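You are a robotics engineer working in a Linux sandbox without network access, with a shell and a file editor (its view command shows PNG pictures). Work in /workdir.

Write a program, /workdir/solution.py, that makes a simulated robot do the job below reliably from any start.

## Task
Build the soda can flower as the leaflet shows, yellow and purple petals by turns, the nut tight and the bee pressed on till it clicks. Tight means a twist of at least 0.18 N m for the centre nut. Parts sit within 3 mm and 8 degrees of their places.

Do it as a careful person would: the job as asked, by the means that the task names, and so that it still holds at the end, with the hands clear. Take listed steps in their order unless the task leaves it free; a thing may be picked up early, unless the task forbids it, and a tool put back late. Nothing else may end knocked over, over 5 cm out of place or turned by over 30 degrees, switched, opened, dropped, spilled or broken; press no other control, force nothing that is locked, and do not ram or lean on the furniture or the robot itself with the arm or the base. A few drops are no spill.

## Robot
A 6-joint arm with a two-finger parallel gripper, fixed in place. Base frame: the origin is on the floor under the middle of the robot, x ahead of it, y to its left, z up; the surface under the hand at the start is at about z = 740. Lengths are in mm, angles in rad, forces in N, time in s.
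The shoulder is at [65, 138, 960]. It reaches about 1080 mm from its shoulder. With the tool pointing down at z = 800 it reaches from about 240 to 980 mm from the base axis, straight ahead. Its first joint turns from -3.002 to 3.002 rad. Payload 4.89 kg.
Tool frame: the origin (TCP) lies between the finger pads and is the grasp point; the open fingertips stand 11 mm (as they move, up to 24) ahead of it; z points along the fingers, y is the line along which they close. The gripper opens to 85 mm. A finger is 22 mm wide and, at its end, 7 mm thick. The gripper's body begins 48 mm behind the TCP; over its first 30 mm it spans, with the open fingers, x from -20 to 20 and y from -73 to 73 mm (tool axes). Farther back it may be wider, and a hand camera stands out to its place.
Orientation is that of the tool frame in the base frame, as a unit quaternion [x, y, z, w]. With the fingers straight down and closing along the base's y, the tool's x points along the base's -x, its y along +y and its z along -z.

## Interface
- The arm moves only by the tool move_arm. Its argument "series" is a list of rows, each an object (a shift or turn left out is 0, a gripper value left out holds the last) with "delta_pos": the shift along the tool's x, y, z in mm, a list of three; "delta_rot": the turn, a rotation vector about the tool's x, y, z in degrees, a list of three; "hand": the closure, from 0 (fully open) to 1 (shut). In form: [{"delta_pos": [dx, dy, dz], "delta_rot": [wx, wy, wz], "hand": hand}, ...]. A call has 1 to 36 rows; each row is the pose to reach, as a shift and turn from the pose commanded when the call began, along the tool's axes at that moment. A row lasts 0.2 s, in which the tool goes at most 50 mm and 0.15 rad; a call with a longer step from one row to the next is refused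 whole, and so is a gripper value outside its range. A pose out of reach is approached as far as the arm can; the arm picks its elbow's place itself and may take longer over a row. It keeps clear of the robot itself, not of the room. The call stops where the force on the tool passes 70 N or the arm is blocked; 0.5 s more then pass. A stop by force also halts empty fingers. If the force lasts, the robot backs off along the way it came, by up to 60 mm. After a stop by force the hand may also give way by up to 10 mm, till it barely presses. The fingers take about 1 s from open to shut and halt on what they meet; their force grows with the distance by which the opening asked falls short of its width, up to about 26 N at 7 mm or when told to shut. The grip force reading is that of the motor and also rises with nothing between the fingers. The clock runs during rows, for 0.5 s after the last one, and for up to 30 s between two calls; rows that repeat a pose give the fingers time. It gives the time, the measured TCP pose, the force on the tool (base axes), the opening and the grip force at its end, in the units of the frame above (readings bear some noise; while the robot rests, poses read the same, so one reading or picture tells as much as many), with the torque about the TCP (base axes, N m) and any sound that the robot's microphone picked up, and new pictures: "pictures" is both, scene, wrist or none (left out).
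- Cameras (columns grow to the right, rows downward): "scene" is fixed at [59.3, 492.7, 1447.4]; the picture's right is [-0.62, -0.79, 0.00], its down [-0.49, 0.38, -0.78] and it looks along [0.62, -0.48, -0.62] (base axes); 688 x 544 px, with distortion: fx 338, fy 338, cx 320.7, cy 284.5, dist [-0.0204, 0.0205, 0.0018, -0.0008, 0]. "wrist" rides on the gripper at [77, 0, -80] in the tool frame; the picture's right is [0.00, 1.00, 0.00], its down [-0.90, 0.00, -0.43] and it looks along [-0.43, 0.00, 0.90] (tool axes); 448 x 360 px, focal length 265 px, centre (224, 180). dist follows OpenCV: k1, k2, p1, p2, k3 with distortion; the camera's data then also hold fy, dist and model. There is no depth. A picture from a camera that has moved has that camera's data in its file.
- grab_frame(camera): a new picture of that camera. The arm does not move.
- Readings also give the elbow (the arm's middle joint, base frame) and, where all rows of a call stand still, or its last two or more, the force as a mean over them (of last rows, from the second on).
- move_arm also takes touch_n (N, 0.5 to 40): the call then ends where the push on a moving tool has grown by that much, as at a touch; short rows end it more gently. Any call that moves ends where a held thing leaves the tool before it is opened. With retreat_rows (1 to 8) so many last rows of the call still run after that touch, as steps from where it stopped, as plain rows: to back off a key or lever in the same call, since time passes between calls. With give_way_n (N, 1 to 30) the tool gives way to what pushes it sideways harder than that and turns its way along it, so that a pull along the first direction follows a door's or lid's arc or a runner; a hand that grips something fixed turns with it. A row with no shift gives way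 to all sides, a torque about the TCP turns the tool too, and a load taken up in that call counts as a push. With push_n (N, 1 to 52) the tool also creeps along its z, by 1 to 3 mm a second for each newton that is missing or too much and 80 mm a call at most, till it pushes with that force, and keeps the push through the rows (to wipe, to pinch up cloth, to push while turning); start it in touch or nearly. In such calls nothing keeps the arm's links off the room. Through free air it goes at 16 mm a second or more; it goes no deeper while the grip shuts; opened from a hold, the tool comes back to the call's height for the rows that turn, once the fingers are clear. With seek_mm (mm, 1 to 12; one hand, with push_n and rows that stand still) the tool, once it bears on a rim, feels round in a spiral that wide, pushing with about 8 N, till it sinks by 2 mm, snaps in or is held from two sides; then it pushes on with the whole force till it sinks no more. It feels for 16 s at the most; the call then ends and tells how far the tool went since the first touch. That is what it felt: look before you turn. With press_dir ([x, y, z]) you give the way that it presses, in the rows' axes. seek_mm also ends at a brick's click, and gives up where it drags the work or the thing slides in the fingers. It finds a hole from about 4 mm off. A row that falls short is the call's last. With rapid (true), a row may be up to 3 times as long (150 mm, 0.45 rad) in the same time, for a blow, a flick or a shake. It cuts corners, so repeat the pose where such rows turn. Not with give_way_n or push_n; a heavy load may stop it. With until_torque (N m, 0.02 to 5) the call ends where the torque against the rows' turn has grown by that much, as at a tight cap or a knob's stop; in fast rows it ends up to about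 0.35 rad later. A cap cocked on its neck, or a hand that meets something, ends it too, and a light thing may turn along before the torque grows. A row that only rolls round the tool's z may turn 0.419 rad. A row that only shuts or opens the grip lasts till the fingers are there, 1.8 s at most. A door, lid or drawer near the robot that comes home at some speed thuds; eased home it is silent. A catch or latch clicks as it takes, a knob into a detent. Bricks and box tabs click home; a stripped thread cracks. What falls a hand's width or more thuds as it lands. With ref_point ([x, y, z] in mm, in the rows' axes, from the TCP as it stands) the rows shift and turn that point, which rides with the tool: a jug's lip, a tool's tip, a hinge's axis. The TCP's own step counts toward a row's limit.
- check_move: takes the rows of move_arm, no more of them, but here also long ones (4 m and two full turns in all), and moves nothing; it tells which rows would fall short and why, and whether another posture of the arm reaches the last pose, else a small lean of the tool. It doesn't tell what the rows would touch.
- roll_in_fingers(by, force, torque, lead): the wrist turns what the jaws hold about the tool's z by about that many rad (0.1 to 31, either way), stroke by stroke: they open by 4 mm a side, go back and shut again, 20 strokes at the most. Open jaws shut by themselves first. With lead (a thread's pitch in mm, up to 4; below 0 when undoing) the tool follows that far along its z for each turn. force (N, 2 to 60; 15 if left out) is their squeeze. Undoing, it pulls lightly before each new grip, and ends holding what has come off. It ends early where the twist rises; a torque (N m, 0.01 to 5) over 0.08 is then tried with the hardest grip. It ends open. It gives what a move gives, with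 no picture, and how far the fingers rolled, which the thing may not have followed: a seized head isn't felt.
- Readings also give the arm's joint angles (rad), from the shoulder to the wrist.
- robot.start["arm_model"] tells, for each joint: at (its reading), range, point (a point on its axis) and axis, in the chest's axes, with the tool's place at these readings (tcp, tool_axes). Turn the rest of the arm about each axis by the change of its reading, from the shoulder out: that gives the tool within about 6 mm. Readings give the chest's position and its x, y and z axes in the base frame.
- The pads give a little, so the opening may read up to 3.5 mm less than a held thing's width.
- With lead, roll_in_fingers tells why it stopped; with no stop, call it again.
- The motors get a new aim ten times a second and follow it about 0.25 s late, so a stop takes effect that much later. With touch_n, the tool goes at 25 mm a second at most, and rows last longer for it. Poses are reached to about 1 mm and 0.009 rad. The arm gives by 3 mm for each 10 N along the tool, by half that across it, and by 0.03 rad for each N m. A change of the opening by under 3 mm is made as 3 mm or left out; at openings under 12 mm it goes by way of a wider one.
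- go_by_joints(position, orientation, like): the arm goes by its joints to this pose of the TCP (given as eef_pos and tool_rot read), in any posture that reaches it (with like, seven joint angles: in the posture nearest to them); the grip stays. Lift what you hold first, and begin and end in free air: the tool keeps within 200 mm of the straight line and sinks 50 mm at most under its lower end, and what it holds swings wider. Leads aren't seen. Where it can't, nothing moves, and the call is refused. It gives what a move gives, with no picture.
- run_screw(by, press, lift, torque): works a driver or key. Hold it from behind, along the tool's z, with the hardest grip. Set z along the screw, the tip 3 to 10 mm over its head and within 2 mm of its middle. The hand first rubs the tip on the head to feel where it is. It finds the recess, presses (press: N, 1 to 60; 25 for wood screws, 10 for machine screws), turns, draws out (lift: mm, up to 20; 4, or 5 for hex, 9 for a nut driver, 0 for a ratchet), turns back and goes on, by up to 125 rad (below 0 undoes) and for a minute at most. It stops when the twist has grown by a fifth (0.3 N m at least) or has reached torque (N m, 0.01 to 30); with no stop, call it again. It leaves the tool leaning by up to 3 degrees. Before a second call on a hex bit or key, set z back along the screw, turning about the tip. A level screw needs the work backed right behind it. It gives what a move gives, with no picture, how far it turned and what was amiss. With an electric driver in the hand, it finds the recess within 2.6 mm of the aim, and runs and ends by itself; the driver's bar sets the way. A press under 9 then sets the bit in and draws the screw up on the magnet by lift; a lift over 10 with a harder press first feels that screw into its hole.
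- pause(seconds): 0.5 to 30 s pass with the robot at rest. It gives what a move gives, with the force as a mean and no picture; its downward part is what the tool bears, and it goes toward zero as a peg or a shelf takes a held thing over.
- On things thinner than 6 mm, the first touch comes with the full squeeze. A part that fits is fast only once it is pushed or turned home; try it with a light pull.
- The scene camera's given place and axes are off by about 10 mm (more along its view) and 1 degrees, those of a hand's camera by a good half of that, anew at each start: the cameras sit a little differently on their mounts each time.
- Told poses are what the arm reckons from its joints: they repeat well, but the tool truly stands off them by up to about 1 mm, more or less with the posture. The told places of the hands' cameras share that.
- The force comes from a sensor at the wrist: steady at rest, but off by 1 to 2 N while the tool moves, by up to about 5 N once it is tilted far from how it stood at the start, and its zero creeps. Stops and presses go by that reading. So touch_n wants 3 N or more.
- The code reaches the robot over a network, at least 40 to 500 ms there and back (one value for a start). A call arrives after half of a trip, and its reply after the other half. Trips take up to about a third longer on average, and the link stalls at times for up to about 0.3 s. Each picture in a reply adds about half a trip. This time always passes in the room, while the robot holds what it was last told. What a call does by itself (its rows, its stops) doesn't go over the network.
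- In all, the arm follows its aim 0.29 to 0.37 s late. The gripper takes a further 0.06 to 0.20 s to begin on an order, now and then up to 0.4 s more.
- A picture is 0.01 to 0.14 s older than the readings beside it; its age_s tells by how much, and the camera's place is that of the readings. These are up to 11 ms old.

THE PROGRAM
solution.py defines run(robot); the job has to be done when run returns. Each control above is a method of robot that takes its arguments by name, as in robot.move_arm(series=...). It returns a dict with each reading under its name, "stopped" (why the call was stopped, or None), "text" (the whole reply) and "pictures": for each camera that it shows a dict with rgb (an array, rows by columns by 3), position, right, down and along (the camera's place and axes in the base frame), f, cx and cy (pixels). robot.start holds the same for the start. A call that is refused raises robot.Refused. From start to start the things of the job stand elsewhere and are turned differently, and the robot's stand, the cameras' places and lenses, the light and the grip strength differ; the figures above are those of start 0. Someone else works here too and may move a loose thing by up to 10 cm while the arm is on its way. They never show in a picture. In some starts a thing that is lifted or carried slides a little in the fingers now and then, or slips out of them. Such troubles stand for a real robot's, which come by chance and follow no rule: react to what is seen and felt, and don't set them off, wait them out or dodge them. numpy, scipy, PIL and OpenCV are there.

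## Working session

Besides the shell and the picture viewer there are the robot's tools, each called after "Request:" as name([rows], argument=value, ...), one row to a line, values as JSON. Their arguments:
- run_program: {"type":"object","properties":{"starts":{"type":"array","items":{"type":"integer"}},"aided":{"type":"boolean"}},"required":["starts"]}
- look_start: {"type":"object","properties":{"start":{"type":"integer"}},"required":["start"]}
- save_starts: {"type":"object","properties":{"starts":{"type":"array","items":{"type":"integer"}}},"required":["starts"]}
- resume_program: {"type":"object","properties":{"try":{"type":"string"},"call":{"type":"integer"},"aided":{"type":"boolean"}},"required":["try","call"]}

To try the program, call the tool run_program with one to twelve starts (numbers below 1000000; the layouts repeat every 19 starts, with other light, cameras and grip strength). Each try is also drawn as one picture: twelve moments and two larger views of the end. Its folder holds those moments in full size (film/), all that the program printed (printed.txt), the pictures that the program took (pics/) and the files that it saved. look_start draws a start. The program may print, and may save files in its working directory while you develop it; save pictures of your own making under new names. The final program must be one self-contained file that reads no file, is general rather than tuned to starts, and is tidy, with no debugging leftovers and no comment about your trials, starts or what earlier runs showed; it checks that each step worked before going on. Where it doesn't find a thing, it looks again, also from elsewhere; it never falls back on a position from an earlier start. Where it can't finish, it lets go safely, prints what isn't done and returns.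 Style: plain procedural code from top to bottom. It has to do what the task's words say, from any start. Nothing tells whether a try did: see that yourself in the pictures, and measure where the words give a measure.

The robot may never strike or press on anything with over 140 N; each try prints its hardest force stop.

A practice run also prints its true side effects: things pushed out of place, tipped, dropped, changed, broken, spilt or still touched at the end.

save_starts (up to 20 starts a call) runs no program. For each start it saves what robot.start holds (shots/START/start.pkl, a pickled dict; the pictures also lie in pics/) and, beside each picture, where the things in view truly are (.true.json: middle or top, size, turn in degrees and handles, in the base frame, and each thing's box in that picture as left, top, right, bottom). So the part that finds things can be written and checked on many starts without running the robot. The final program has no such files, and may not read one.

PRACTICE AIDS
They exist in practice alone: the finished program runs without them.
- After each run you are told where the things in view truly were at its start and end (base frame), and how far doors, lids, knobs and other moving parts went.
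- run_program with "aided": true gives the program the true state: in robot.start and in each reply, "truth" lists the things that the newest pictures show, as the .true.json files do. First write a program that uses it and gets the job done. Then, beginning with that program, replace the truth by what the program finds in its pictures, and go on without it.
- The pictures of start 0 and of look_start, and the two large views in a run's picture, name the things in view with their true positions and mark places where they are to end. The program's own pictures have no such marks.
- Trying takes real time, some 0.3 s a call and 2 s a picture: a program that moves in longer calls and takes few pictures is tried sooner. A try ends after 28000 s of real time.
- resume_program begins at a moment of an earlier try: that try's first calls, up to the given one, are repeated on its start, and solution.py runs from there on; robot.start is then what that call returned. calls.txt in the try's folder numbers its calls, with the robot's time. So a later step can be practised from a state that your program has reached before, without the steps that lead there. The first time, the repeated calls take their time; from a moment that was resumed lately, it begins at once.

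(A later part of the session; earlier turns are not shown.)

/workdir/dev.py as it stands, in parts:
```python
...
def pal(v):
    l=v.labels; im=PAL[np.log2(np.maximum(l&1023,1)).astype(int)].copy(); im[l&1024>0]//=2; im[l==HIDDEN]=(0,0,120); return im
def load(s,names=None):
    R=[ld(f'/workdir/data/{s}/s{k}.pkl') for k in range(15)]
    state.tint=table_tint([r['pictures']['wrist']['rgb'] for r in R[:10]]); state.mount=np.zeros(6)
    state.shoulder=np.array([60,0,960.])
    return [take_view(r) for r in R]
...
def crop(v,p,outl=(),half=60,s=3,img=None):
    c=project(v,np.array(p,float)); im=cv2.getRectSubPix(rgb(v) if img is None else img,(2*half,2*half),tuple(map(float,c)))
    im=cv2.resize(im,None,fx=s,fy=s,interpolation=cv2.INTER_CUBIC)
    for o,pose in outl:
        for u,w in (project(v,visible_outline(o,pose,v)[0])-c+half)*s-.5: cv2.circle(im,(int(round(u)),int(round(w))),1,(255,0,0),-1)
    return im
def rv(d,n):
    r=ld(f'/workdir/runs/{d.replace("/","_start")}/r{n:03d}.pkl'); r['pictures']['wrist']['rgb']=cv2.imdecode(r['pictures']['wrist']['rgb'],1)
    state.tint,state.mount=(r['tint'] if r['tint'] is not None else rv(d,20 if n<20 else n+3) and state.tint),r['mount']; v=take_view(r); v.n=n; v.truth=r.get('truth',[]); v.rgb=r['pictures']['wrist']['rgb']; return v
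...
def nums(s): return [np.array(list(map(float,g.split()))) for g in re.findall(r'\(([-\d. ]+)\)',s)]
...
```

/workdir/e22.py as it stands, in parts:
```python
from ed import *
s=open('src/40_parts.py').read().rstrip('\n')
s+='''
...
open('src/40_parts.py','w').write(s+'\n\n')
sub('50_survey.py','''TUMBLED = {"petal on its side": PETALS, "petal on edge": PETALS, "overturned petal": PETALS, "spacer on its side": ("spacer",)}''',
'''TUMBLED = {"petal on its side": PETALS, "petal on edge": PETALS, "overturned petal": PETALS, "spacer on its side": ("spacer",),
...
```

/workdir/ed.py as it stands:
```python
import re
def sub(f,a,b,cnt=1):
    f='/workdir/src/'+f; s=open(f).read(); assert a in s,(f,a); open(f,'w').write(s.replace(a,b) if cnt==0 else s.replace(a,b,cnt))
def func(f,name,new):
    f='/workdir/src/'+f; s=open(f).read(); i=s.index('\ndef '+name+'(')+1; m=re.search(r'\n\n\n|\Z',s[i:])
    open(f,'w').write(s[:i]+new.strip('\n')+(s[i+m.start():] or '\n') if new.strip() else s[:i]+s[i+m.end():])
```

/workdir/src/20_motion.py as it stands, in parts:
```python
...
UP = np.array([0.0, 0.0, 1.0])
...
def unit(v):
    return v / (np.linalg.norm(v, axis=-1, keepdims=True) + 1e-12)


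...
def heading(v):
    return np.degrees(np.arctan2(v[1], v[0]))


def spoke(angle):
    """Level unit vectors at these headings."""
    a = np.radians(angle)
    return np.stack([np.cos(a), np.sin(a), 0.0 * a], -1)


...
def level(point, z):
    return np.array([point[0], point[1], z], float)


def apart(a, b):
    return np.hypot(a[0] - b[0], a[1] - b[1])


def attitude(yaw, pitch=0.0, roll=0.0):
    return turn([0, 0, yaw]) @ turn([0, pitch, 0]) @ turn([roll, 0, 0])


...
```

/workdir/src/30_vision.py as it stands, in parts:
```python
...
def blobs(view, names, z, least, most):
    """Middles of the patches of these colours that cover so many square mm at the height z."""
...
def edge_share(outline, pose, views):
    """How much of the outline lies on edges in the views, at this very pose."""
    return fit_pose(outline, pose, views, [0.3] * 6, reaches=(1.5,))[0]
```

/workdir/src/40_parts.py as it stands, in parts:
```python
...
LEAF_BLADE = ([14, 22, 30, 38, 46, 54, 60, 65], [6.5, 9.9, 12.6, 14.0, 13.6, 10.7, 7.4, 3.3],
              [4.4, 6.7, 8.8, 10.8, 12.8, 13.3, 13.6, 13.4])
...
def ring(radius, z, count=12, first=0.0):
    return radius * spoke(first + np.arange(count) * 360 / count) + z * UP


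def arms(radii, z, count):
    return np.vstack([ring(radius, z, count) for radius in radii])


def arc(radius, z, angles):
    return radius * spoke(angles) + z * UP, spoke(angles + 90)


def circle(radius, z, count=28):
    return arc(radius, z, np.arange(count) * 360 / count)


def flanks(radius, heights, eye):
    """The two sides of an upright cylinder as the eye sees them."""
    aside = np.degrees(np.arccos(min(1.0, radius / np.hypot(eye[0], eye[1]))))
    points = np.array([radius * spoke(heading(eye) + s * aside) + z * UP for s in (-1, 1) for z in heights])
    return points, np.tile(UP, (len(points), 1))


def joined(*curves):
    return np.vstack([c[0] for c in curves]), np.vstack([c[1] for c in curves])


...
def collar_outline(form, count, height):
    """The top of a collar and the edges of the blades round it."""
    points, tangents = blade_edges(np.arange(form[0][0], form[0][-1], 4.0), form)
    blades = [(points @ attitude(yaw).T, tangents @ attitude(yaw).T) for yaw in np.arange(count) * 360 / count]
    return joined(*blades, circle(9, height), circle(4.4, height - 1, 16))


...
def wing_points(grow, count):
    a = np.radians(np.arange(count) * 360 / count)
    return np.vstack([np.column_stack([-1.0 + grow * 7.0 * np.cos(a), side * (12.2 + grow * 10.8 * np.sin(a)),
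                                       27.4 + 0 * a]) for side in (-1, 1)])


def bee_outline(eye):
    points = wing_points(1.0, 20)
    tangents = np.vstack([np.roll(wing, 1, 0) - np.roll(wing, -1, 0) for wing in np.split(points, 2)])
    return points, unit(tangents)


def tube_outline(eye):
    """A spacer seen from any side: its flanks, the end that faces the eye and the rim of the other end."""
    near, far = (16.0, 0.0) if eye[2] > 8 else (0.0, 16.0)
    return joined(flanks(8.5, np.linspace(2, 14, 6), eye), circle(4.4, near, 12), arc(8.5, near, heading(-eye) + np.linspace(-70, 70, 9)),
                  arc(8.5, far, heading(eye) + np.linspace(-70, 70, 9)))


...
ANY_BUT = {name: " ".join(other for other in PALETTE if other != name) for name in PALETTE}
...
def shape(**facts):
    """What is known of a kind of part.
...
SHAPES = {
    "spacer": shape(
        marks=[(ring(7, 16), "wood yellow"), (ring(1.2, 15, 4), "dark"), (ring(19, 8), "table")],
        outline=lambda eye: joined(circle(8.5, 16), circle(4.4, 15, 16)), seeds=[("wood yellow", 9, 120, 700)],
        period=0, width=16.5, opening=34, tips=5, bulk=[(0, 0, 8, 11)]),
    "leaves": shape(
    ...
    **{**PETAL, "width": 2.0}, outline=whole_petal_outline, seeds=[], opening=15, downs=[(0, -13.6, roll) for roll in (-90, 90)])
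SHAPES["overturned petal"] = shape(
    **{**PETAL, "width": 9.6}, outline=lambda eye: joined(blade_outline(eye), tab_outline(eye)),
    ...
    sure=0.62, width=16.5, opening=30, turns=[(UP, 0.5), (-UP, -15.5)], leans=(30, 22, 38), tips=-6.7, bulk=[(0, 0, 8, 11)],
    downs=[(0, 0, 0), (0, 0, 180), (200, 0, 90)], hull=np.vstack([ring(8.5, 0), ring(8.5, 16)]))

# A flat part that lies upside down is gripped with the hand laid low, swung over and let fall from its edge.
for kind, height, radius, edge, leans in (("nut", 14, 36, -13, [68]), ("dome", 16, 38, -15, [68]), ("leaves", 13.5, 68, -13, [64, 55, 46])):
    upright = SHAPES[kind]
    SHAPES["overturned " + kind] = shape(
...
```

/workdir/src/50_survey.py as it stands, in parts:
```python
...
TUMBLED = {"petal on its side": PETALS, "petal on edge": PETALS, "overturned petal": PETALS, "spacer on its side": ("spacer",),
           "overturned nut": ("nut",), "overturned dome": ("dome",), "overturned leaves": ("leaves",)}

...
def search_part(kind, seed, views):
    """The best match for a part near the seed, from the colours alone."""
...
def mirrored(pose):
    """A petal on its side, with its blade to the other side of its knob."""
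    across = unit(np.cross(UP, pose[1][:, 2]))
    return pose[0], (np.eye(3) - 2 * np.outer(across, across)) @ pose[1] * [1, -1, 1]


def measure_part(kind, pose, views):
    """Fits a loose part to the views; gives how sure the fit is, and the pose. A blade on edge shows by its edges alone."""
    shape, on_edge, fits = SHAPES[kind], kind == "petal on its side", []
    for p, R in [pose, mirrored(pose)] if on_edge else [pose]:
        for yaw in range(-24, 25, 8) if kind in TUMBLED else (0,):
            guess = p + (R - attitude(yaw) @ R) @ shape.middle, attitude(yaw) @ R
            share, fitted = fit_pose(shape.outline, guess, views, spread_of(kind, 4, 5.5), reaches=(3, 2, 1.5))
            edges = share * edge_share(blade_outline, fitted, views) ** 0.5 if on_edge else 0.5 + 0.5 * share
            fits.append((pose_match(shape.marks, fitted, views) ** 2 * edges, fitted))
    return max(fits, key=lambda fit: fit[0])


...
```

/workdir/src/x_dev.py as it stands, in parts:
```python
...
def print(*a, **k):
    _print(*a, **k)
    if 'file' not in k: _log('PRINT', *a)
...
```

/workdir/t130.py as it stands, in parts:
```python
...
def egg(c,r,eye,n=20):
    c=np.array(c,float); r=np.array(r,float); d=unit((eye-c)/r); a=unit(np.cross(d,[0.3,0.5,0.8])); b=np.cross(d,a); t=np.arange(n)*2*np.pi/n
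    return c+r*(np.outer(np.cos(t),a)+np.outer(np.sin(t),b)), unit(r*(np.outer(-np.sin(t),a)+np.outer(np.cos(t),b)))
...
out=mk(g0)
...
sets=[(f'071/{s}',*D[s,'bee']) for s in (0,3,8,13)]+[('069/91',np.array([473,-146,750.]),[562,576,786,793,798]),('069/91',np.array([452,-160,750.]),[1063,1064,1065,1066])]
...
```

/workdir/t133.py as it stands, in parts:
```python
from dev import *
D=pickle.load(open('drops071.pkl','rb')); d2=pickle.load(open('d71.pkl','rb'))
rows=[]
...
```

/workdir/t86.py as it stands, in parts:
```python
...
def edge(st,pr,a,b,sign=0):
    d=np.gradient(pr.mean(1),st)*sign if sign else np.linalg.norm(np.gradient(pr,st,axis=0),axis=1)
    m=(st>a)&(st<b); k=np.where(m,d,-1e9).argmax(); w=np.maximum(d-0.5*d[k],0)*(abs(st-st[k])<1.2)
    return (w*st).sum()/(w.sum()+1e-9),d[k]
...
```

```bash
cd /workdir && cp -r src src_bak_i && python3 - <<'E'
from ed import *
s=open('src/40_parts.py').read()
i=s.index("# A flat part that lies upside down")
s=s[:i]+'''

def overturned(kind, height, radius, edge, leans, **looks):
    """A flat part that lies upside down is gripped with the hand laid low, swung over and let fall from its edge."""
    facts = dict(rests=[(0, 180, height)], hull=ring(radius, 0), leans=leans, tips=2.5 - height,
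                 turns=[(spoke(side), edge) for side in range(0, 360, SHAPES[kind].period or 20)],
                 downs=[(5 * size, pitch, 0) for size in range(47, 75, 3) for pitch in (-size, size)])
    return shape(**{**vars(SHAPES[kind]), **facts, **looks})


SHAPES["overturned nut"] = overturned(
    "nut", 14, 36, -13, [68], marks=[(ring(10, 3), "brown"), (ring(1.2, 0.5, 4), "dark"), (ring(23, 6, 16), "table")],
    outline=lambda eye: joined(circle(13.7, 3, 36), circle(4.2, 0, 16)))
SHAPES["overturned dome"] = overturned(
    "dome", 16, 38, -15, [68], marks=[(arms((9, 17), 10, 8), "white grey"), (ring(35, 4, 16), "table")],
    outline=lambda eye: joined(circle(26.2, 0), circle(4.4, 13)))
SHAPES["overturned leaves"] = overturned(
    "leaves", 13.5, 68, -13, [64, 55, 46], outline=lambda eye: collar_outline(LEAF_BLADE, 2, 0), seeds=[("green white grey", 6, 1500, 4200)],
    marks=[(SHAPES["leaves"].marks[0][0], "white grey"), (ring(6.5, 0), "green dark"), SHAPES["leaves"].marks[2]])
'''
s=s.replace("hull=np.vstack([ring(8.5, 0), ring(8.5, 16)]))\n\n\n\n","hull=np.vstack([ring(8.5, 0), ring(8.5, 16)]))\n\n\n")
open('src/40_parts.py','w').write(s)
E
cat > t134.py <<'E'
from dev import *
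D=pickle.load(open('drops071.pkl','rb')); d2=pickle.load(open('d71.pkl','rb'))
cases=[]
for kind in ('leaves','dome','nut'):
  for s in (0,3,8,13):
    if kind=='nut': c,ns=d2[s,kind]; ns=ns[:4]
    else:
        if (s,kind) not in D or not D[s,kind]['T']: continue
        c,ns=np.array(D[s,kind]['T'][0]['centre']),D[s,kind]['pics'][1:5]
    for k in range(len(ns)): cases.append(('over',kind,f'071/{s}',c,[ns[k-1],ns[k]]))
for f in sorted(glob.glob('runs/06[289]*/log.txt')):
    pics=[]
    for l in open(f):
        if l.startswith('    #') and 'PIC' in l: pics.append(int(l.split()[0][1:]))
        m=re.match(r'  look_at .*\) (nut|dome|leaves)\(',l)
        if m: cases.append(('up',m[1],f.split('/')[1].replace('_start','/'),nums(l)[1],pics[-2:]))
for truth,kind,run,c,ns in cases:
    V=[rv(run,n) for n in ns]; out=[]
    for k in (kind,'overturned '+kind):
        seeds=[s for names,h,a,b in SHAPES[k].seeds for v in V for s in blobs(v,names,740+h,a,b) if apart(s,c)<40]
        sc,pose=search_part(k,level(c,750),V); sc2,pose=measure_part(k,pose,V)
        out.append('%d %.2f %.2f sh %.2f z%.1f'%(len(seeds),sc**2,sc2,edge_share(SHAPES[k].outline,pose,V),pose[0][2]))
    print(truth,kind,run,ns,' | '.join(out))
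E
python3 t134.py
```

```text
over leaves 071/0 [96, 92] 0 0.71 0.43 sh 0.52 z740.1 | 0 1.00 0.94 sh 0.89 z753.5
over leaves 071/0 [92, 93] 0 0.62 0.46 sh 0.60 z740.1 | 0 1.00 0.95 sh 0.92 z753.4
over leaves 071/0 [93, 94] 0 0.66 0.46 sh 0.56 z740.2 | 0 1.00 0.94 sh 0.90 z753.3
over leaves 071/0 [94, 96] 0 0.60 0.43 sh 0.57 z740.1 | 0 1.00 0.92 sh 0.87 z753.4
over leaves 071/3 [104, 101] 0 0.62 0.40 sh 0.55 z740.0 | 0 0.79 0.54 sh 0.36 z753.4
over leaves 071/3 [101, 102] 0 0.55 0.40 sh 0.53 z740.0 | 0 0.79 0.59 sh 0.89 z753.4
over leaves 071/3 [102, 103] 0 0.57 0.43 sh 0.55 z740.0 | 0 1.00 0.95 sh 0.95 z753.3
over leaves 071/3 [103, 104] 0 0.47 0.36 sh 0.58 z740.0 | 0 1.00 0.88 sh 0.90 z753.3
over leaves 071/8 [107, 103] 0 0.58 0.39 sh 0.48 z740.1 | 0 0.92 0.56 sh 0.30 z753.4
over leaves 071/8 [103, 104] 0 0.71 0.52 sh 0.54 z740.1 | 0 0.77 0.59 sh 0.86 z753.4
over leaves 071/8 [104, 105] 0 0.81 0.59 sh 0.50 z740.1 | 0 1.00 0.92 sh 0.84 z753.3
over leaves 071/8 [105, 107] 0 0.57 0.43 sh 0.54 z740.1 | 0 1.00 0.92 sh 0.89 z753.2
over leaves 071/13 [105, 101] 0 0.62 0.32 sh 0.47 z740.1 | 0 0.83 0.56 sh 0.77 z753.5
over leaves 071/13 [101, 102] 0 0.62 0.43 sh 0.49 z740.0 | 1 0.86 0.62 sh 0.87 z753.3
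over leaves 071/13 [102, 103] 0 0.69 0.47 sh 0.51 z740.0 | 1 1.00 0.91 sh 0.86 z753.3
over leaves 071/13 [103, 105] 0 0.47 0.31 sh 0.54 z740.1 | 0 1.00 0.92 sh 0.86 z753.4
over dome 071/3 [76, 73] 2 0.39 0.17 sh 0.24 z740.0 | 2 1.00 0.83 sh 0.69 z755.9
over dome 071/3 [73, 74] 2 0.59 0.38 sh 0.35 z740.0 | 2 1.00 0.89 sh 0.79 z756.0
over dome 071/3 [74, 75] 2 0.59 0.33 sh 0.36 z740.0 | 2 1.00 0.92 sh 0.83 z755.9
over dome 071/3 [75, 76] 2 0.46 0.16 sh 0.32 z739.6 | 2 1.00 0.95 sh 0.86 z755.9
over dome 071/8 [78, 75] 2 0.86 0.66 sh 0.62 z740.0 | 2 0.85 0.59 sh 0.43 z756.1
over dome 071/8 [75, 76] 2 0.86 0.64 sh 0.57 z740.0 | 2 0.94 0.62 sh 0.35 z756.0
over dome 071/8 [76, 77] 2 0.74 0.47 sh 0.38 z740.0 | 2 0.83 0.51 sh 0.23 z756.0
over dome 071/8 [77, 78] 2 0.76 0.49 sh 0.40 z739.9 | 2 0.85 0.50 sh 0.20 z756.1
over dome 071/13 [76, 73] 1 0.56 0.34 sh 0.18 z739.9 | 1 0.97 0.85 sh 0.80 z755.9
over dome 071/13 [73, 74] 1 0.59 0.29 sh 0.44 z739.9 | 1 0.91 0.82 sh 0.78 z755.9
over dome 071/13 [74, 75] 2 0.59 0.30 sh 0.24 z740.1 | 2 0.97 0.91 sh 0.84 z755.9
over dome 071/13 [75, 76] 2 0.58 0.34 sh 0.23 z739.9 | 2 1.00 0.90 sh 0.84 z755.9
over nut 071/0 [47, 44] 2 1.00 0.75 sh 0.56 z739.9 | 2 1.00 0.93 sh 0.88 z753.9
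over nut 071/0 [44, 45] 1 0.71 0.54 sh 0.73 z739.9 | 1 0.74 0.60 sh 0.86 z753.8
over nut 071/0 [45, 46] 1 0.68 0.44 sh 0.66 z740.0 | 1 0.71 0.65 sh 0.95 z753.9
over nut 071/0 [46, 47] 2 1.00 0.68 sh 0.50 z739.9 | 2 1.00 0.94 sh 0.90 z753.9
over nut 071/3 [47, 44] 2 1.00 0.83 sh 0.65 z740.0 | 2 1.00 0.96 sh 0.93 z753.9
over nut 071/3 [44, 45] 2 1.00 0.83 sh 0.70 z739.9 | 2 1.00 0.93 sh 0.87 z753.9
over nut 071/3 [45, 46] 2 1.00 0.76 sh 0.60 z739.9 | 2 1.00 0.93 sh 0.87 z753.9
over nut 071/3 [46, 47] 2 1.00 0.73 sh 0.54 z739.9 | 2 1.00 0.93 sh 0.86 z753.9
over nut 071/8 [48, 45] 2 1.00 0.75 sh 0.63 z739.9 | 2 1.00 0.92 sh 0.86 z753.9
over nut 071/8 [45, 46] 1 0.95 0.73 sh 0.78 z740.0 | 1 0.91 0.83 sh 0.82 z754.0
over nut 071/8 [46, 47] 1 0.87 0.71 sh 0.63 z739.9 | 1 0.87 0.90 sh 0.96 z753.9
over nut 071/8 [47, 48] 2 1.00 0.78 sh 0.58 z739.9 | 2 1.00 0.96 sh 0.92 z753.9
over nut 071/13 [47, 44] 2 1.00 0.77 sh 0.56 z740.0 | 2 1.00 0.90 sh 0.81 z753.9
over nut 071/13 [44, 45] 1 0.71 0.52 sh 0.60 z739.9 | 1 0.71 0.58 sh 0.80 z754.0
over nut 071/13 [45, 46] 1 0.71 0.46 sh 0.62 z739.9 | 1 0.71 0.59 sh 0.85 z753.9
over nut 071/13 [46, 47] 2 1.00 0.70 sh 0.39 z740.0 | 2 1.00 0.94 sh 0.89 z753.9
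up nut 062/59 [35, 36] 2 1.00 0.97 sh 0.94 z739.9 | 2 1.00 0.82 sh 0.62 z754.1
up nut 062/60 [38, 39] 2 1.00 0.98 sh 0.94 z739.9 | 2 1.00 0.83 sh 0.69 z754.0
up dome 062/64 [35, 36] 2 1.00 0.91 sh 0.83 z739.9 | 2 1.00 0.64 sh 0.26 z756.0
up nut 062/64 [49, 50] 2 1.00 0.97 sh 0.92 z739.8 | 2 1.00 0.75 sh 0.47 z754.0
up nut 062/68 [56, 57] 2 1.00 0.95 sh 0.93 z739.9 | 2 1.00 0.83 sh 0.68 z754.1
up nut 062/71 [54, 55] 2 1.00 0.98 sh 0.95 z739.9 | 2 1.00 0.80 sh 0.60 z754.1
up nut 068/76 [35, 36] 2 1.00 0.95 sh 0.90 z739.9 | 2 1.00 0.78 sh 0.57 z754.0
up nut 068/78 [35, 36] 2 1.00 0.99 sh 0.96 z739.8 | 2 1.00 0.79 sh 0.63 z754.1
up nut 068/79 [35, 36] 2 1.00 0.98 sh 0.95 z739.9 | 2 1.00 0.85 sh 0.72 z754.0
up dome 068/83 [35, 36] 2 1.00 0.89 sh 0.81 z740.0 | 2 1.00 0.63 sh 0.21 z756.0
up nut 068/83 [49, 50] 2 1.00 0.96 sh 0.92 z739.9 | 2 1.00 0.74 sh 0.46 z754.0
up nut 068/85 [55, 56] 2 1.00 0.99 sh 0.97 z740.0 | 2 1.00 0.74 sh 0.48 z754.0
up nut 068/87 [53, 54] 2 1.00 0.95 sh 0.90 z739.9 | 2 1.00 0.74 sh 0.50 z754.0
up nut 069/89 [35, 36] 2 1.00 0.97 sh 0.94 z739.9 | 2 1.00 0.81 sh 0.67 z754.1
up nut 069/90 [53, 54] 2 1.00 0.97 sh 0.94 z740.0 | 2 1.00 0.75 sh 0.50 z754.0
up nut 069/95 [35, 36] 2 1.00 0.98 sh 0.95 z740.0 | 2 1.00 0.78 sh 0.61 z754.1
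up nut 069/97 [35, 36] 2 1.00 0.97 sh 0.94 z739.9 | 2 1.00 0.78 sh 0.56 z754.1
up nut 069/98 [35, 36] 2 1.00 0.97 sh 0.94 z739.9 | 2 1.00 0.81 sh 0.63 z754.1
```

```bash
cd /workdir && sed -i 's/seeds=\[("green white grey", 6, 1500, 4200)\]/seeds=[("green", 11, 120, 600)]/' src/40_parts.py && python3 t134.py | head -16 | cut -c1-100; cat > t135.py <<'E'
exec(open('t130.py').read().split('rows=[]')[0])
sets[4]=('069/91',np.array([473,-146,750.]),[562,576,792,793,798])
sets.append(('069/91',np.array([472,-146,750.]),[35,36]))
rows=[]
for run,c,ns in sets:
    V=[rv(run,n) for n in ns][:4]
    ims=[cv2.resize(crop(v,c,half=36,s=3,img=im),(190,190),interpolation=0) for v in V for im in (None,pal(v))]
    while len(ims)<8: ims.append(ims[0]*0)
    rows.append(np.hstack(ims))
cv2.imwrite('v/a.png',np.vstack(rows)[:,:,::-1])
E
python3 t135.py
```

```text
over leaves 071/0 [96, 92] 0 0.71 0.43 sh 0.52 z740.1 | 2 1.00 0.94 sh 0.89 z753.5
over leaves 071/0 [92, 93] 0 0.62 0.46 sh 0.60 z740.1 | 2 1.00 0.95 sh 0.92 z753.4
over leaves 071/0 [93, 94] 0 0.66 0.46 sh 0.56 z740.2 | 2 1.00 0.94 sh 0.90 z753.3
over leaves 071/0 [94, 96] 0 0.60 0.43 sh 0.57 z740.1 | 2 1.00 0.92 sh 0.87 z753.4
over leaves 071/3 [104, 101] 0 0.62 0.40 sh 0.55 z740.0 | 1 0.79 0.54 sh 0.36 z753.4
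over leaves 071/3 [101, 102] 0 0.55 0.40 sh 0.53 z740.0 | 1 0.79 0.59 sh 0.89 z753.4
over leaves 071/3 [102, 103] 0 0.57 0.43 sh 0.55 z740.0 | 2 1.00 0.95 sh 0.95 z753.3
over leaves 071/3 [103, 104] 0 0.47 0.36 sh 0.58 z740.0 | 2 1.00 0.88 sh 0.90 z753.3
over leaves 071/8 [107, 103] 0 0.58 0.39 sh 0.48 z740.1 | 1 0.92 0.56 sh 0.30 z753.4
over leaves 071/8 [103, 104] 0 0.71 0.52 sh 0.54 z740.1 | 1 0.77 0.59 sh 0.86 z753.4
over leaves 071/8 [104, 105] 0 0.81 0.59 sh 0.50 z740.1 | 2 1.00 0.92 sh 0.84 z753.3
over leaves 071/8 [105, 107] 0 0.57 0.43 sh 0.54 z740.1 | 2 1.00 0.92 sh 0.89 z753.2
over leaves 071/13 [105, 101] 0 0.62 0.32 sh 0.47 z740.1 | 1 0.83 0.56 sh 0.77 z753.5
over leaves 071/13 [101, 102] 0 0.62 0.43 sh 0.49 z740.0 | 1 0.86 0.62 sh 0.87 z753.3
over leaves 071/13 [102, 103] 0 0.69 0.47 sh 0.51 z740.0 | 2 1.00 0.91 sh 0.86 z753.3
over leaves 071/13 [103, 105] 0 0.47 0.31 sh 0.54 z740.1 | 2 1.00 0.92 sh 0.86 z753.4
```

View /workdir/v/a.png

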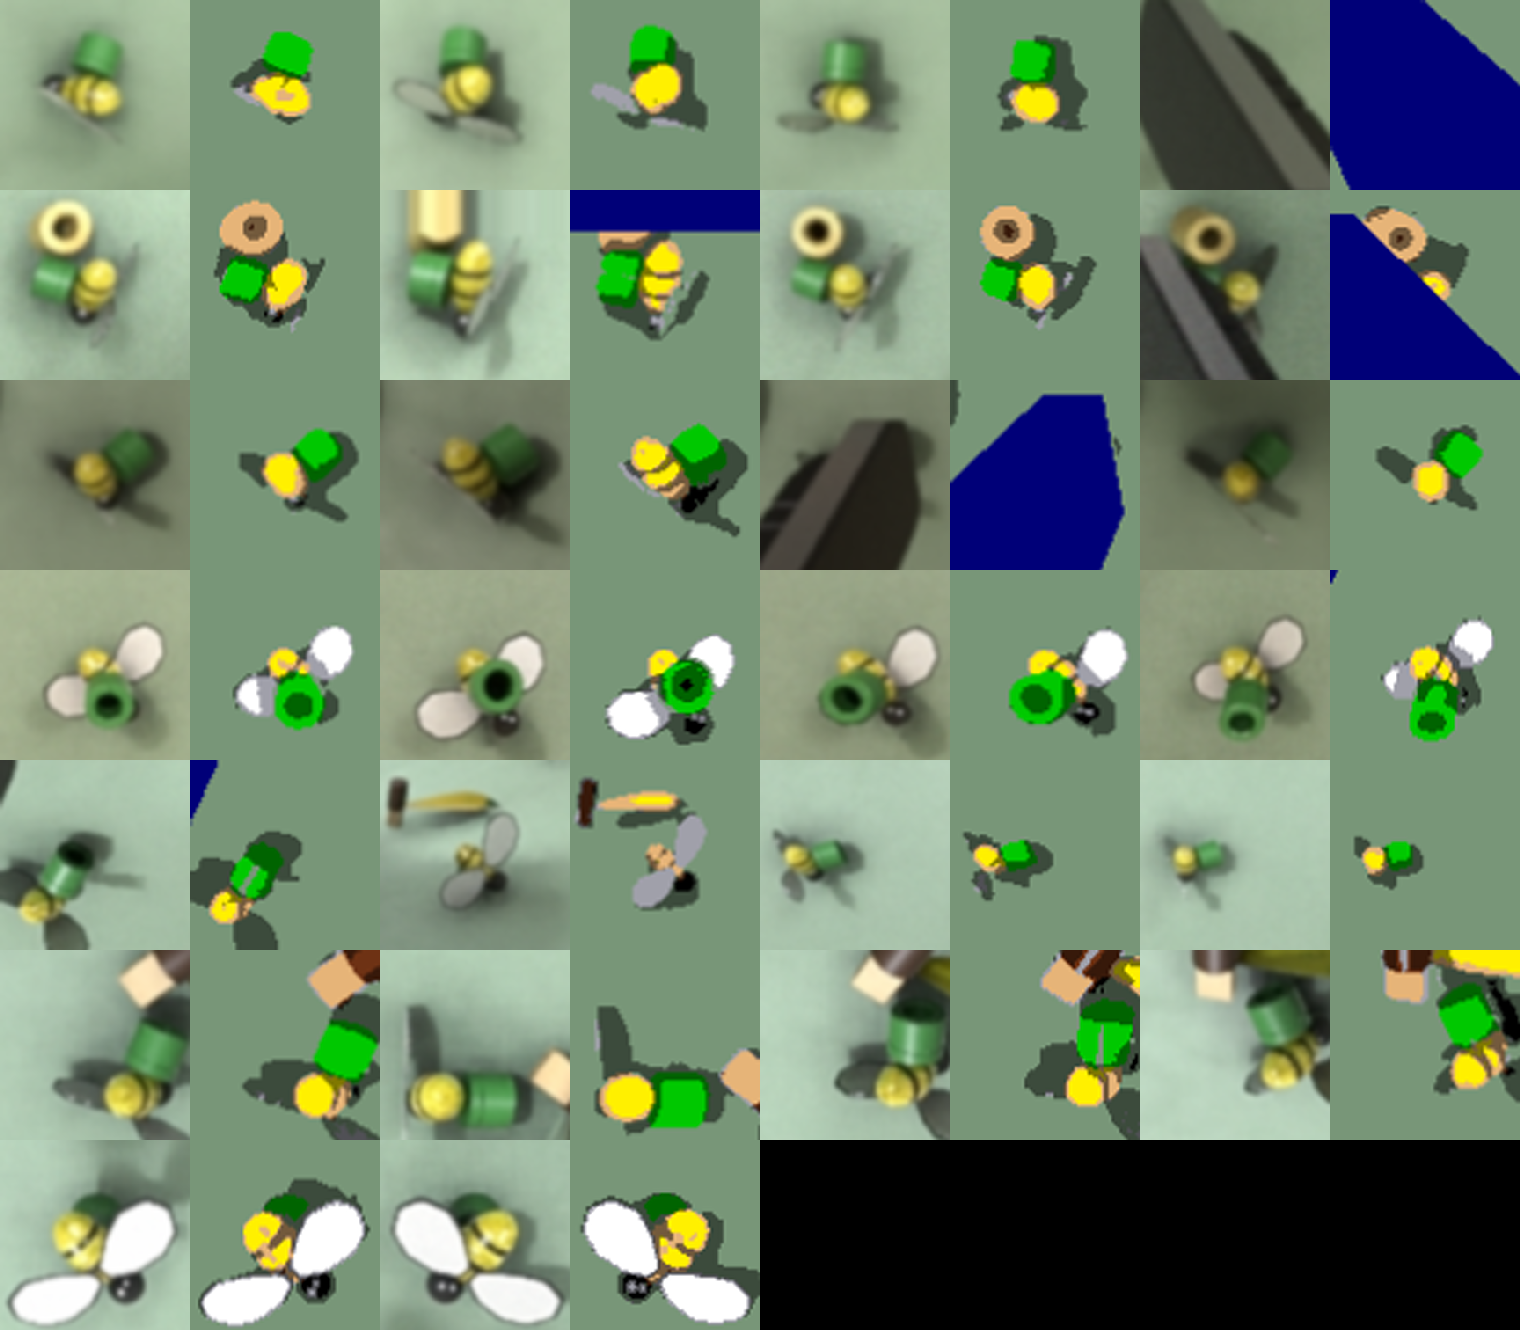

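```bash
cd /workdir && python3 - <<'E'
from ed import *
sub('40_parts.py','''def tube_outline(eye):''','''def egg(middle, radii, eye, count):
    """The outline of an ellipsoid as the eye sees it."""
    sight = unit((eye - middle) / radii)
    across = unit(np.cross(sight, UP))
    return tuple(start + curve[:, :2] @ [across, np.cross(sight, across)] * radii for start, curve in zip((middle, 0), circle(1, 0, count)))


def whole_bee_outline(eye):
    return joined(bee_outline(eye), egg((-3.5, 0, 20.3), (11, 6.3, 6.3), eye, 20), circle(7.1, 0, 16), flanks(7.1, np.arange(1, 14, 1.5), eye))


def tube_outline(eye):''')
sub('40_parts.py','''

def overturned(kind''','''BEE = dict(outline=whole_bee_outline, middle=7 * UP, period=360, width=14.2, opening=30, bulk=SHAPES["bee"].bulk, sure=0.5,
           marks=[(np.vstack([ring(3, z, 4) for z in (3, 7, 11)]), "green"), (ring(2.5, 20, 6) + [-9, 0, 0], "yellow wood"),
                  (np.vstack([ring(15, -3, 6), [(0, 0, -12)]]), ANY_BUT["green"])])
SHAPES["bee on its side"] = shape(
    **BEE, seeds=[("green", 9, 90, 450)], rests=[(48.6, roll, 8.7) for roll in (-66.6, 66.6)], play=0.3,
    turns=[(UP, -3.5)], leans=(21,), tips=-5.5, hull=ring(7.1, 0))
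SHAPES["overturned bee"] = shape(
    **BEE, seeds=[("green", 22, 90, 450)], rests=[(0, 180, 20.4)], turns=[(spoke(side), -11) for side in (-140, 140)], leans=(45, 55), tips=-11,
    downs=[(0, 48.6, roll) for roll in (-66.6, 66.6)], hull=np.vstack([ring(7.1, 0), wing_points(1.0, 12), [(14, 0, 22)]]))


def overturned(kind''')
sub('50_survey.py','''"overturned nut": ("nut",), "overturned dome": ("dome",), "overturned leaves": ("leaves",)}''','''"bee on its side": ("bee",), **{"overturned " + kind: (kind,) for kind in ("leaves", "dome", "nut", "bee")}}''')
sub('50_survey.py','''    """A petal on its side, with its blade to the other side of its knob."""''','''    """The mirror image of a part that lies on its side."""''')
sub('50_survey.py','''[pose, mirrored(pose)] if on_edge else [pose]''','''[pose, mirrored(pose)] if "side" in kind else [pose]''')
E
cat > t136.py <<'E'
exec(open('t130.py').read().split('rows=[]')[0].split("marks=")[0])
sets[4]=('069/91',np.array([473,-146,750.]),[562,576,792,793,798])
sets.append(('069/91',np.array([472,-146,750.]),[35,36]))
sets.append(('069/97',np.array([599,-480,750.]),[49,50]))
sets.append(('069/92',np.array([387,-438,750.]),[35,36]))
rows=[]
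for run,c,ns in sets:
  for k0 in range(0,len(ns)-1):
    V=[rv(run,n) for n in ns[k0:k0+2]]; out=[]; best=None
    for k in ('bee','bee on its side','overturned bee'):
        seeds=[s for names,h,a,b in SHAPES[k].seeds for v in V for s in blobs(v,names,740+h,a,b) if apart(s,c)<40]
        if not seeds: out.append('-'); continue
        sc,pose=search_part(k,np.array(seeds[0]),V); sc2,pose=measure_part(k,pose,V)
        out.append('%d %.2f %.2f sh %.2f %s'%(len(seeds),sc**2,sc2,edge_share(SHAPES[k].outline,pose,V),np.r_[pose[0],Rotation.from_matrix(pose[1]).as_euler('ZYX',degrees=True)].round().astype(int).tolist() if sc2>.45 else ''))
        if best is None or sc2/SHAPES[k].sure>best[0]: best=sc2/SHAPES[k].sure,k,pose
    print(run,ns[k0:k0+2],' | '.join(out))
    if best: rows+= [cv2.resize(crop(v,c,[(SHAPES[best[1]].outline,best[2])],half=40,s=4),(200,200)) for v in V]
while len(rows)%8: rows.append(rows[0]*0)
cv2.imwrite('v/a.png',np.vstack([np.hstack(rows[i:i+8]) for i in range(0,len(rows),8)])[:,:,::-1])
E
python3 t136.py
```

```text
071/0 [107, 108] 1 0.17 0.08 sh 0.29  | 2 1.00 0.71 sh 0.44 [578, -429, 748, 66, 49, 67] | 2 1.00 0.67 sh 0.43 [585, -432, 767, 150, 0, 180]
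071/0 [108, 109] - | 2 1.00 0.69 sh 0.52 [584, -422, 748, -132, 48, -66] | 2 0.81 0.60 sh 0.48 [587, -430, 767, 143, 0, 180]
071/0 [109, 110] - | 1 1.00 0.78 sh 0.57 [588, -422, 747, -144, 49, -66] | 1 0.67 0.48 sh 0.43 [590, -432, 767, 143, 0, 180]
071/0 [110, 111] - | 1 1.00 0.78 sh 0.68 [582, -426, 747, -118, 48, -68] | 1 1.00 0.68 sh 0.53 [584, -435, 767, 169, 0, 180]
071/3 [114, 115] 1 0.24 0.10 sh 0.47  | 2 1.00 0.83 sh 0.66 [426, -143, 746, 69, 49, -67] | 2 0.95 0.59 sh 0.56 [420, -139, 767, -133, 0, 180]
071/3 [115, 116] 1 0.18 0.19 sh 0.44  | 2 1.00 0.78 sh 0.48 [427, -141, 746, -121, 49, 68] | 2 1.00 0.72 sh 0.58 [423, -140, 767, -95, 0, 180]
071/3 [116, 117] - | 1 1.00 0.74 sh 0.45 [426, -142, 746, -117, 48, 70] | 1 0.93 0.72 sh 0.56 [419, -138, 767, -21, 0, 180]
071/3 [117, 118] - | 1 1.00 0.77 sh 0.51 [426, -142, 747, 77, 49, -68] | 1 0.89 0.56 sh 0.56 [416, -147, 767, -46, 0, 180]
071/8 [117, 118] - | 2 1.00 0.70 sh 0.39 [465, -399, 748, 158, 49, -67] | 2 0.93 0.60 sh 0.27 [461, -406, 767, 83, 0, 180]
071/8 [118, 119] - | 1 1.00 0.70 sh 0.37 [464, -400, 747, 160, 49, -66] | 1 1.00 0.60 sh 0.33 [460, -406, 767, 69, 0, 180]
071/8 [119, 120] - | 1 1.00 0.81 sh 0.62 [458, -398, 747, -14, 49, 66] | 1 1.00 0.50 sh 0.31 [456, -404, 767, 109, 0, 180]
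071/8 [120, 121] - | 2 0.97 0.70 sh 0.66 [458, -399, 746, -18, 48, 64] | 2 1.00 0.57 sh 0.30 [456, -404, 767, 100, 0, 180]
071/13 [116, 117] 1 0.48 0.25 sh 0.34  | 2 0.93 0.57 sh 0.31 [472, 142, 747, 137, 49, -66] | 2 0.91 0.63 sh 0.51 [466, 136, 767, 57, 0, 180]
071/13 [117, 118] 2 0.34 0.21 sh 0.41  | 2 0.66 0.38 sh 0.24  | 2 0.91 0.62 sh 0.56 [466, 137, 767, 55, 0, 180]
071/13 [118, 119] 1 0.10 0.06 sh 0.26  | 2 0.90 0.52 sh 0.32 [475, 141, 747, -66, 49, 69] | 2 0.90 0.73 sh 0.55 [467, 139, 767, 25, 0, 180]
071/13 [119, 120] 1 0.47 0.29 sh 0.28  | 2 0.78 0.45 sh 0.38 [475, 138, 748, 104, 48, -73] | 2 1.00 0.81 sh 0.61 [467, 139, 767, 38, 0, 180]
069/91 [562, 576] 1 0.15 0.04 sh 0.28  | 1 0.61 0.45 sh 0.55  | 1 0.41 0.26 sh 0.34 
069/91 [576, 792] 1 0.15 0.01 sh 0.21  | 1 0.64 0.47 sh 0.54 [482, -158, 747, 143, 49, -65] | 1 0.41 0.29 sh 0.41 
069/91 [792, 793] - | 2 1.00 0.87 sh 0.82 [471, -154, 747, 1, 50, 67] | 2 0.68 0.46 sh 0.55 [474, -164, 767, 88, 0, 180]
069/91 [793, 798] - | 2 1.00 0.77 sh 0.56 [475, -152, 747, -178, 49, -67] | 2 0.97 0.65 sh 0.51 [475, -161, 767, 88, 0, 180]
069/91 [1063, 1064] - | 2 1.00 0.76 sh 0.56 [466, -144, 747, -10, 49, 69] | 2 0.90 0.59 sh 0.36 [460, -150, 767, -62, 0, 180]
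069/91 [1064, 1065] - | 2 0.95 0.66 sh 0.43 [469, -148, 747, 170, 49, -66] | 2 0.73 0.44 sh 0.35 
069/91 [1065, 1066] - | 2 1.00 0.68 sh 0.41 [474, -152, 746, 142, 50, -67] | 2 1.00 0.64 sh 0.38 [469, -141, 767, -91, 0, -180]
069/91 [35, 36] 4 1.00 0.66 sh 0.55 [473, -146, 740, -16, 0, 0] | - | -
069/97 [49, 50] 4 1.00 0.80 sh 0.61 [600, -480, 740, -39, 0, 0] | - | -
069/92 [35, 36] 3 1.00 0.70 sh 0.57 [387, -438, 740, -39, 0, 0] | - | -
```

View /workdir/v/a.png

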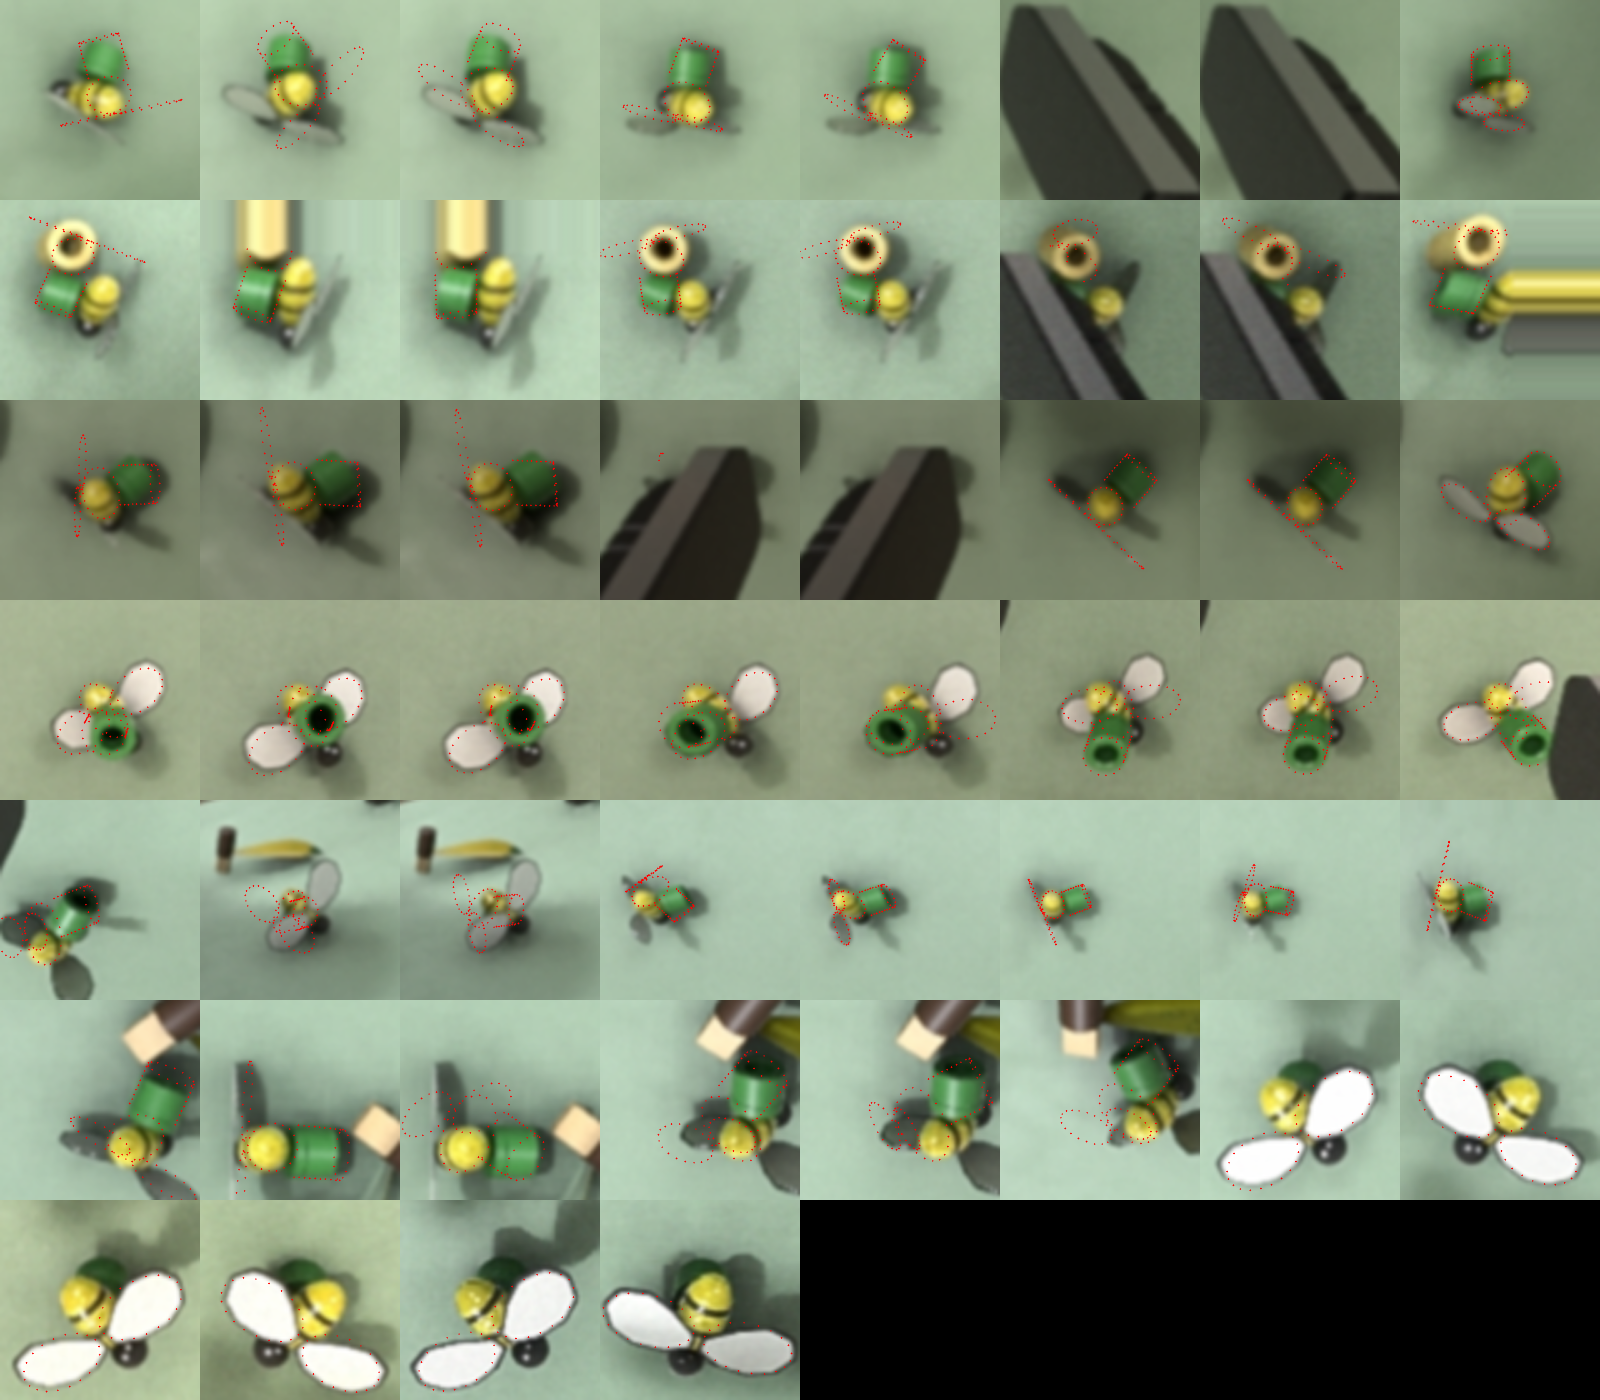

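```bash
cd /workdir && python3 - <<'E'
from ed import *
s=open('src/40_parts.py').read()
i=s.index("BEE = dict("); j=s.index("def overturned(")
s=s[:i]+'''BEE = dict(outline=whole_bee_outline, middle=7 * UP, period=360, width=14.2, opening=30, bulk=SHAPES["bee"].bulk, sure=0.4)
BEE_MARKS = [(np.vstack([ring(6, z, 8) for z in (1, 9)]), "green"), (np.vstack([ring(5, 0, 6) @ attitude(0, 90) + [x, 0, 20.3] for x in (-9, -3)]), "yellow")]
SHAPES["bee on its side"] = shape(
    **BEE, marks=BEE_MARKS, seeds=[("green", 9, 90, 450)], rests=[(48.6, roll, 8.7) for roll in (-66.6, 66.6)], play=0.3,
    turns=[(UP, -3.5)], leans=(21,), tips=-5.5, hull=ring(7.1, 0))
SHAPES["overturned bee"] = shape(
    **BEE, marks=[BEE_MARKS[0], (wing_points(0.6, 8), "white grey green"), (ring(2.5, 20, 5) + [-10, 0, 0], "yellow")],
    seeds=[("green", 22, 90, 450)], rests=[(0, 180, 20.4)], turns=[(spoke(side), -11) for side in (-140, 140)], leans=(45, 55), tips=-11,
    downs=[(0, 48.6, roll) for roll in (-66.6, 66.6)], hull=np.vstack([ring(7.1, 0), wing_points(1.0, 12), [(14, 0, 22)]]))


'''+s[j:]
open('src/40_parts.py','w').write(s)
sub('40_parts.py','''    return joined(bee_outline(eye), egg((-3.5, 0, 20.3), (11, 6.3, 6.3), eye, 20), circle(7.1, 0, 16), flanks(7.1, np.arange(1, 14, 1.5), eye))''',
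'''    cap = circle(7.1, 0, 20), arc(7.1, 14, heading(eye) + np.linspace(-70, 70, 8)), flanks(7.1, np.arange(1, 14), eye)
    return joined(bee_outline(eye), egg((-3.5, 0, 20.3), (11, 6.3, 6.3), eye, 20), *cap)''')
E
python3 t136.py
```

```text
071/0 [107, 108] 1 0.17 0.08 sh 0.29  | 2 0.81 0.70 sh 0.75 [582, -426, 746, -118, 51, -66] | 2 0.41 0.27 sh 0.48 
071/0 [108, 109] - | 2 0.74 0.49 sh 0.71 [583, -427, 747, -114, 48, -64] | 2 0.27 0.20 sh 0.55 
071/0 [109, 110] - | 1 0.84 0.60 sh 0.53 [582, -429, 746, 49, 49, 65] | 1 0.28 0.22 sh 0.50 
071/0 [110, 111] - | 1 0.35 0.35 sh 0.71  | 1 0.31 0.18 sh 0.47 
071/3 [114, 115] 1 0.24 0.10 sh 0.47  | 2 0.62 0.59 sh 0.69 [418, -145, 747, -23, 48, -67] | 2 0.31 0.21 sh 0.64 
071/3 [115, 116] 1 0.18 0.19 sh 0.44  | 2 0.67 0.57 sh 0.68 [417, -145, 747, -26, 48, -67] | 2 0.35 0.24 sh 0.47 
071/3 [116, 117] - | 1 0.74 0.48 sh 0.73 [418, -144, 746, -22, 48, -65] | 1 0.29 0.21 sh 0.61 
071/3 [117, 118] - | 1 0.89 0.62 sh 0.57 [419, -144, 747, 139, 49, 66] | 1 0.20 0.10 sh 0.50 
071/8 [117, 118] - | 2 0.64 0.56 sh 0.60 [458, -398, 746, -12, 49, 69] | 2 0.31 0.21 sh 0.29 
071/8 [118, 119] - | 1 0.84 0.56 sh 0.52 [459, -398, 748, -15, 47, 72] | 1 0.30 0.18 sh 0.32 
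071/8 [119, 120] - | 1 0.45 0.40 sh 0.56  | 1 0.38 0.20 sh 0.48 
071/8 [120, 121] - | 2 0.52 0.44 sh 0.68  | 2 0.27 0.16 sh 0.31 
071/13 [116, 117] 1 0.48 0.25 sh 0.34  | 2 0.30 0.19 sh 0.34  | 2 0.73 0.56 sh 0.51 [465, 137, 767, 55, 0, 180]
071/13 [117, 118] 2 0.34 0.21 sh 0.41  | 2 0.24 0.15 sh 0.29  | 2 0.73 0.57 sh 0.56 [466, 137, 767, 49, 0, 180]
071/13 [118, 119] 1 0.10 0.06 sh 0.26  | 2 0.36 0.22 sh 0.34  | 2 0.92 0.65 sh 0.49 [466, 138, 767, 50, 0, 180]
071/13 [119, 120] 1 0.47 0.29 sh 0.28  | 2 0.37 0.19 sh 0.35  | 2 0.92 0.70 sh 0.64 [466, 138, 767, 61, 0, 180]
069/91 [562, 576] 1 0.15 0.04 sh 0.28  | 1 0.17 0.09 sh 0.52  | 1 0.11 0.04 sh 0.39 
069/91 [576, 792] 1 0.15 0.01 sh 0.21  | 1 0.18 0.13 sh 0.59  | 1 0.08 0.04 sh 0.51 
069/91 [792, 793] - | 2 0.58 0.38 sh 0.79  | 2 0.25 0.14 sh 0.53 
069/91 [793, 798] - | 2 0.56 0.39 sh 0.70  | 2 0.28 0.20 sh 0.54 
069/91 [1063, 1064] - | 2 0.61 0.44 sh 0.60  | 2 0.26 0.18 sh 0.38 
069/91 [1064, 1065] - | 2 0.66 0.56 sh 0.72 [466, -146, 747, -8, 50, 68] | 2 0.15 0.12 sh 0.45 
069/91 [1065, 1066] - | 2 0.64 0.44 sh 0.61  | 2 0.32 0.23 sh 0.49 
069/91 [35, 36] 4 1.00 0.66 sh 0.55 [473, -146, 740, -16, 0, 0] | - | -
069/97 [49, 50] 4 1.00 0.80 sh 0.61 [600, -480, 740, -39, 0, 0] | - | -
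069/92 [35, 36] 3 1.00 0.70 sh 0.57 [387, -438, 740, -39, 0, 0] | - | -
```

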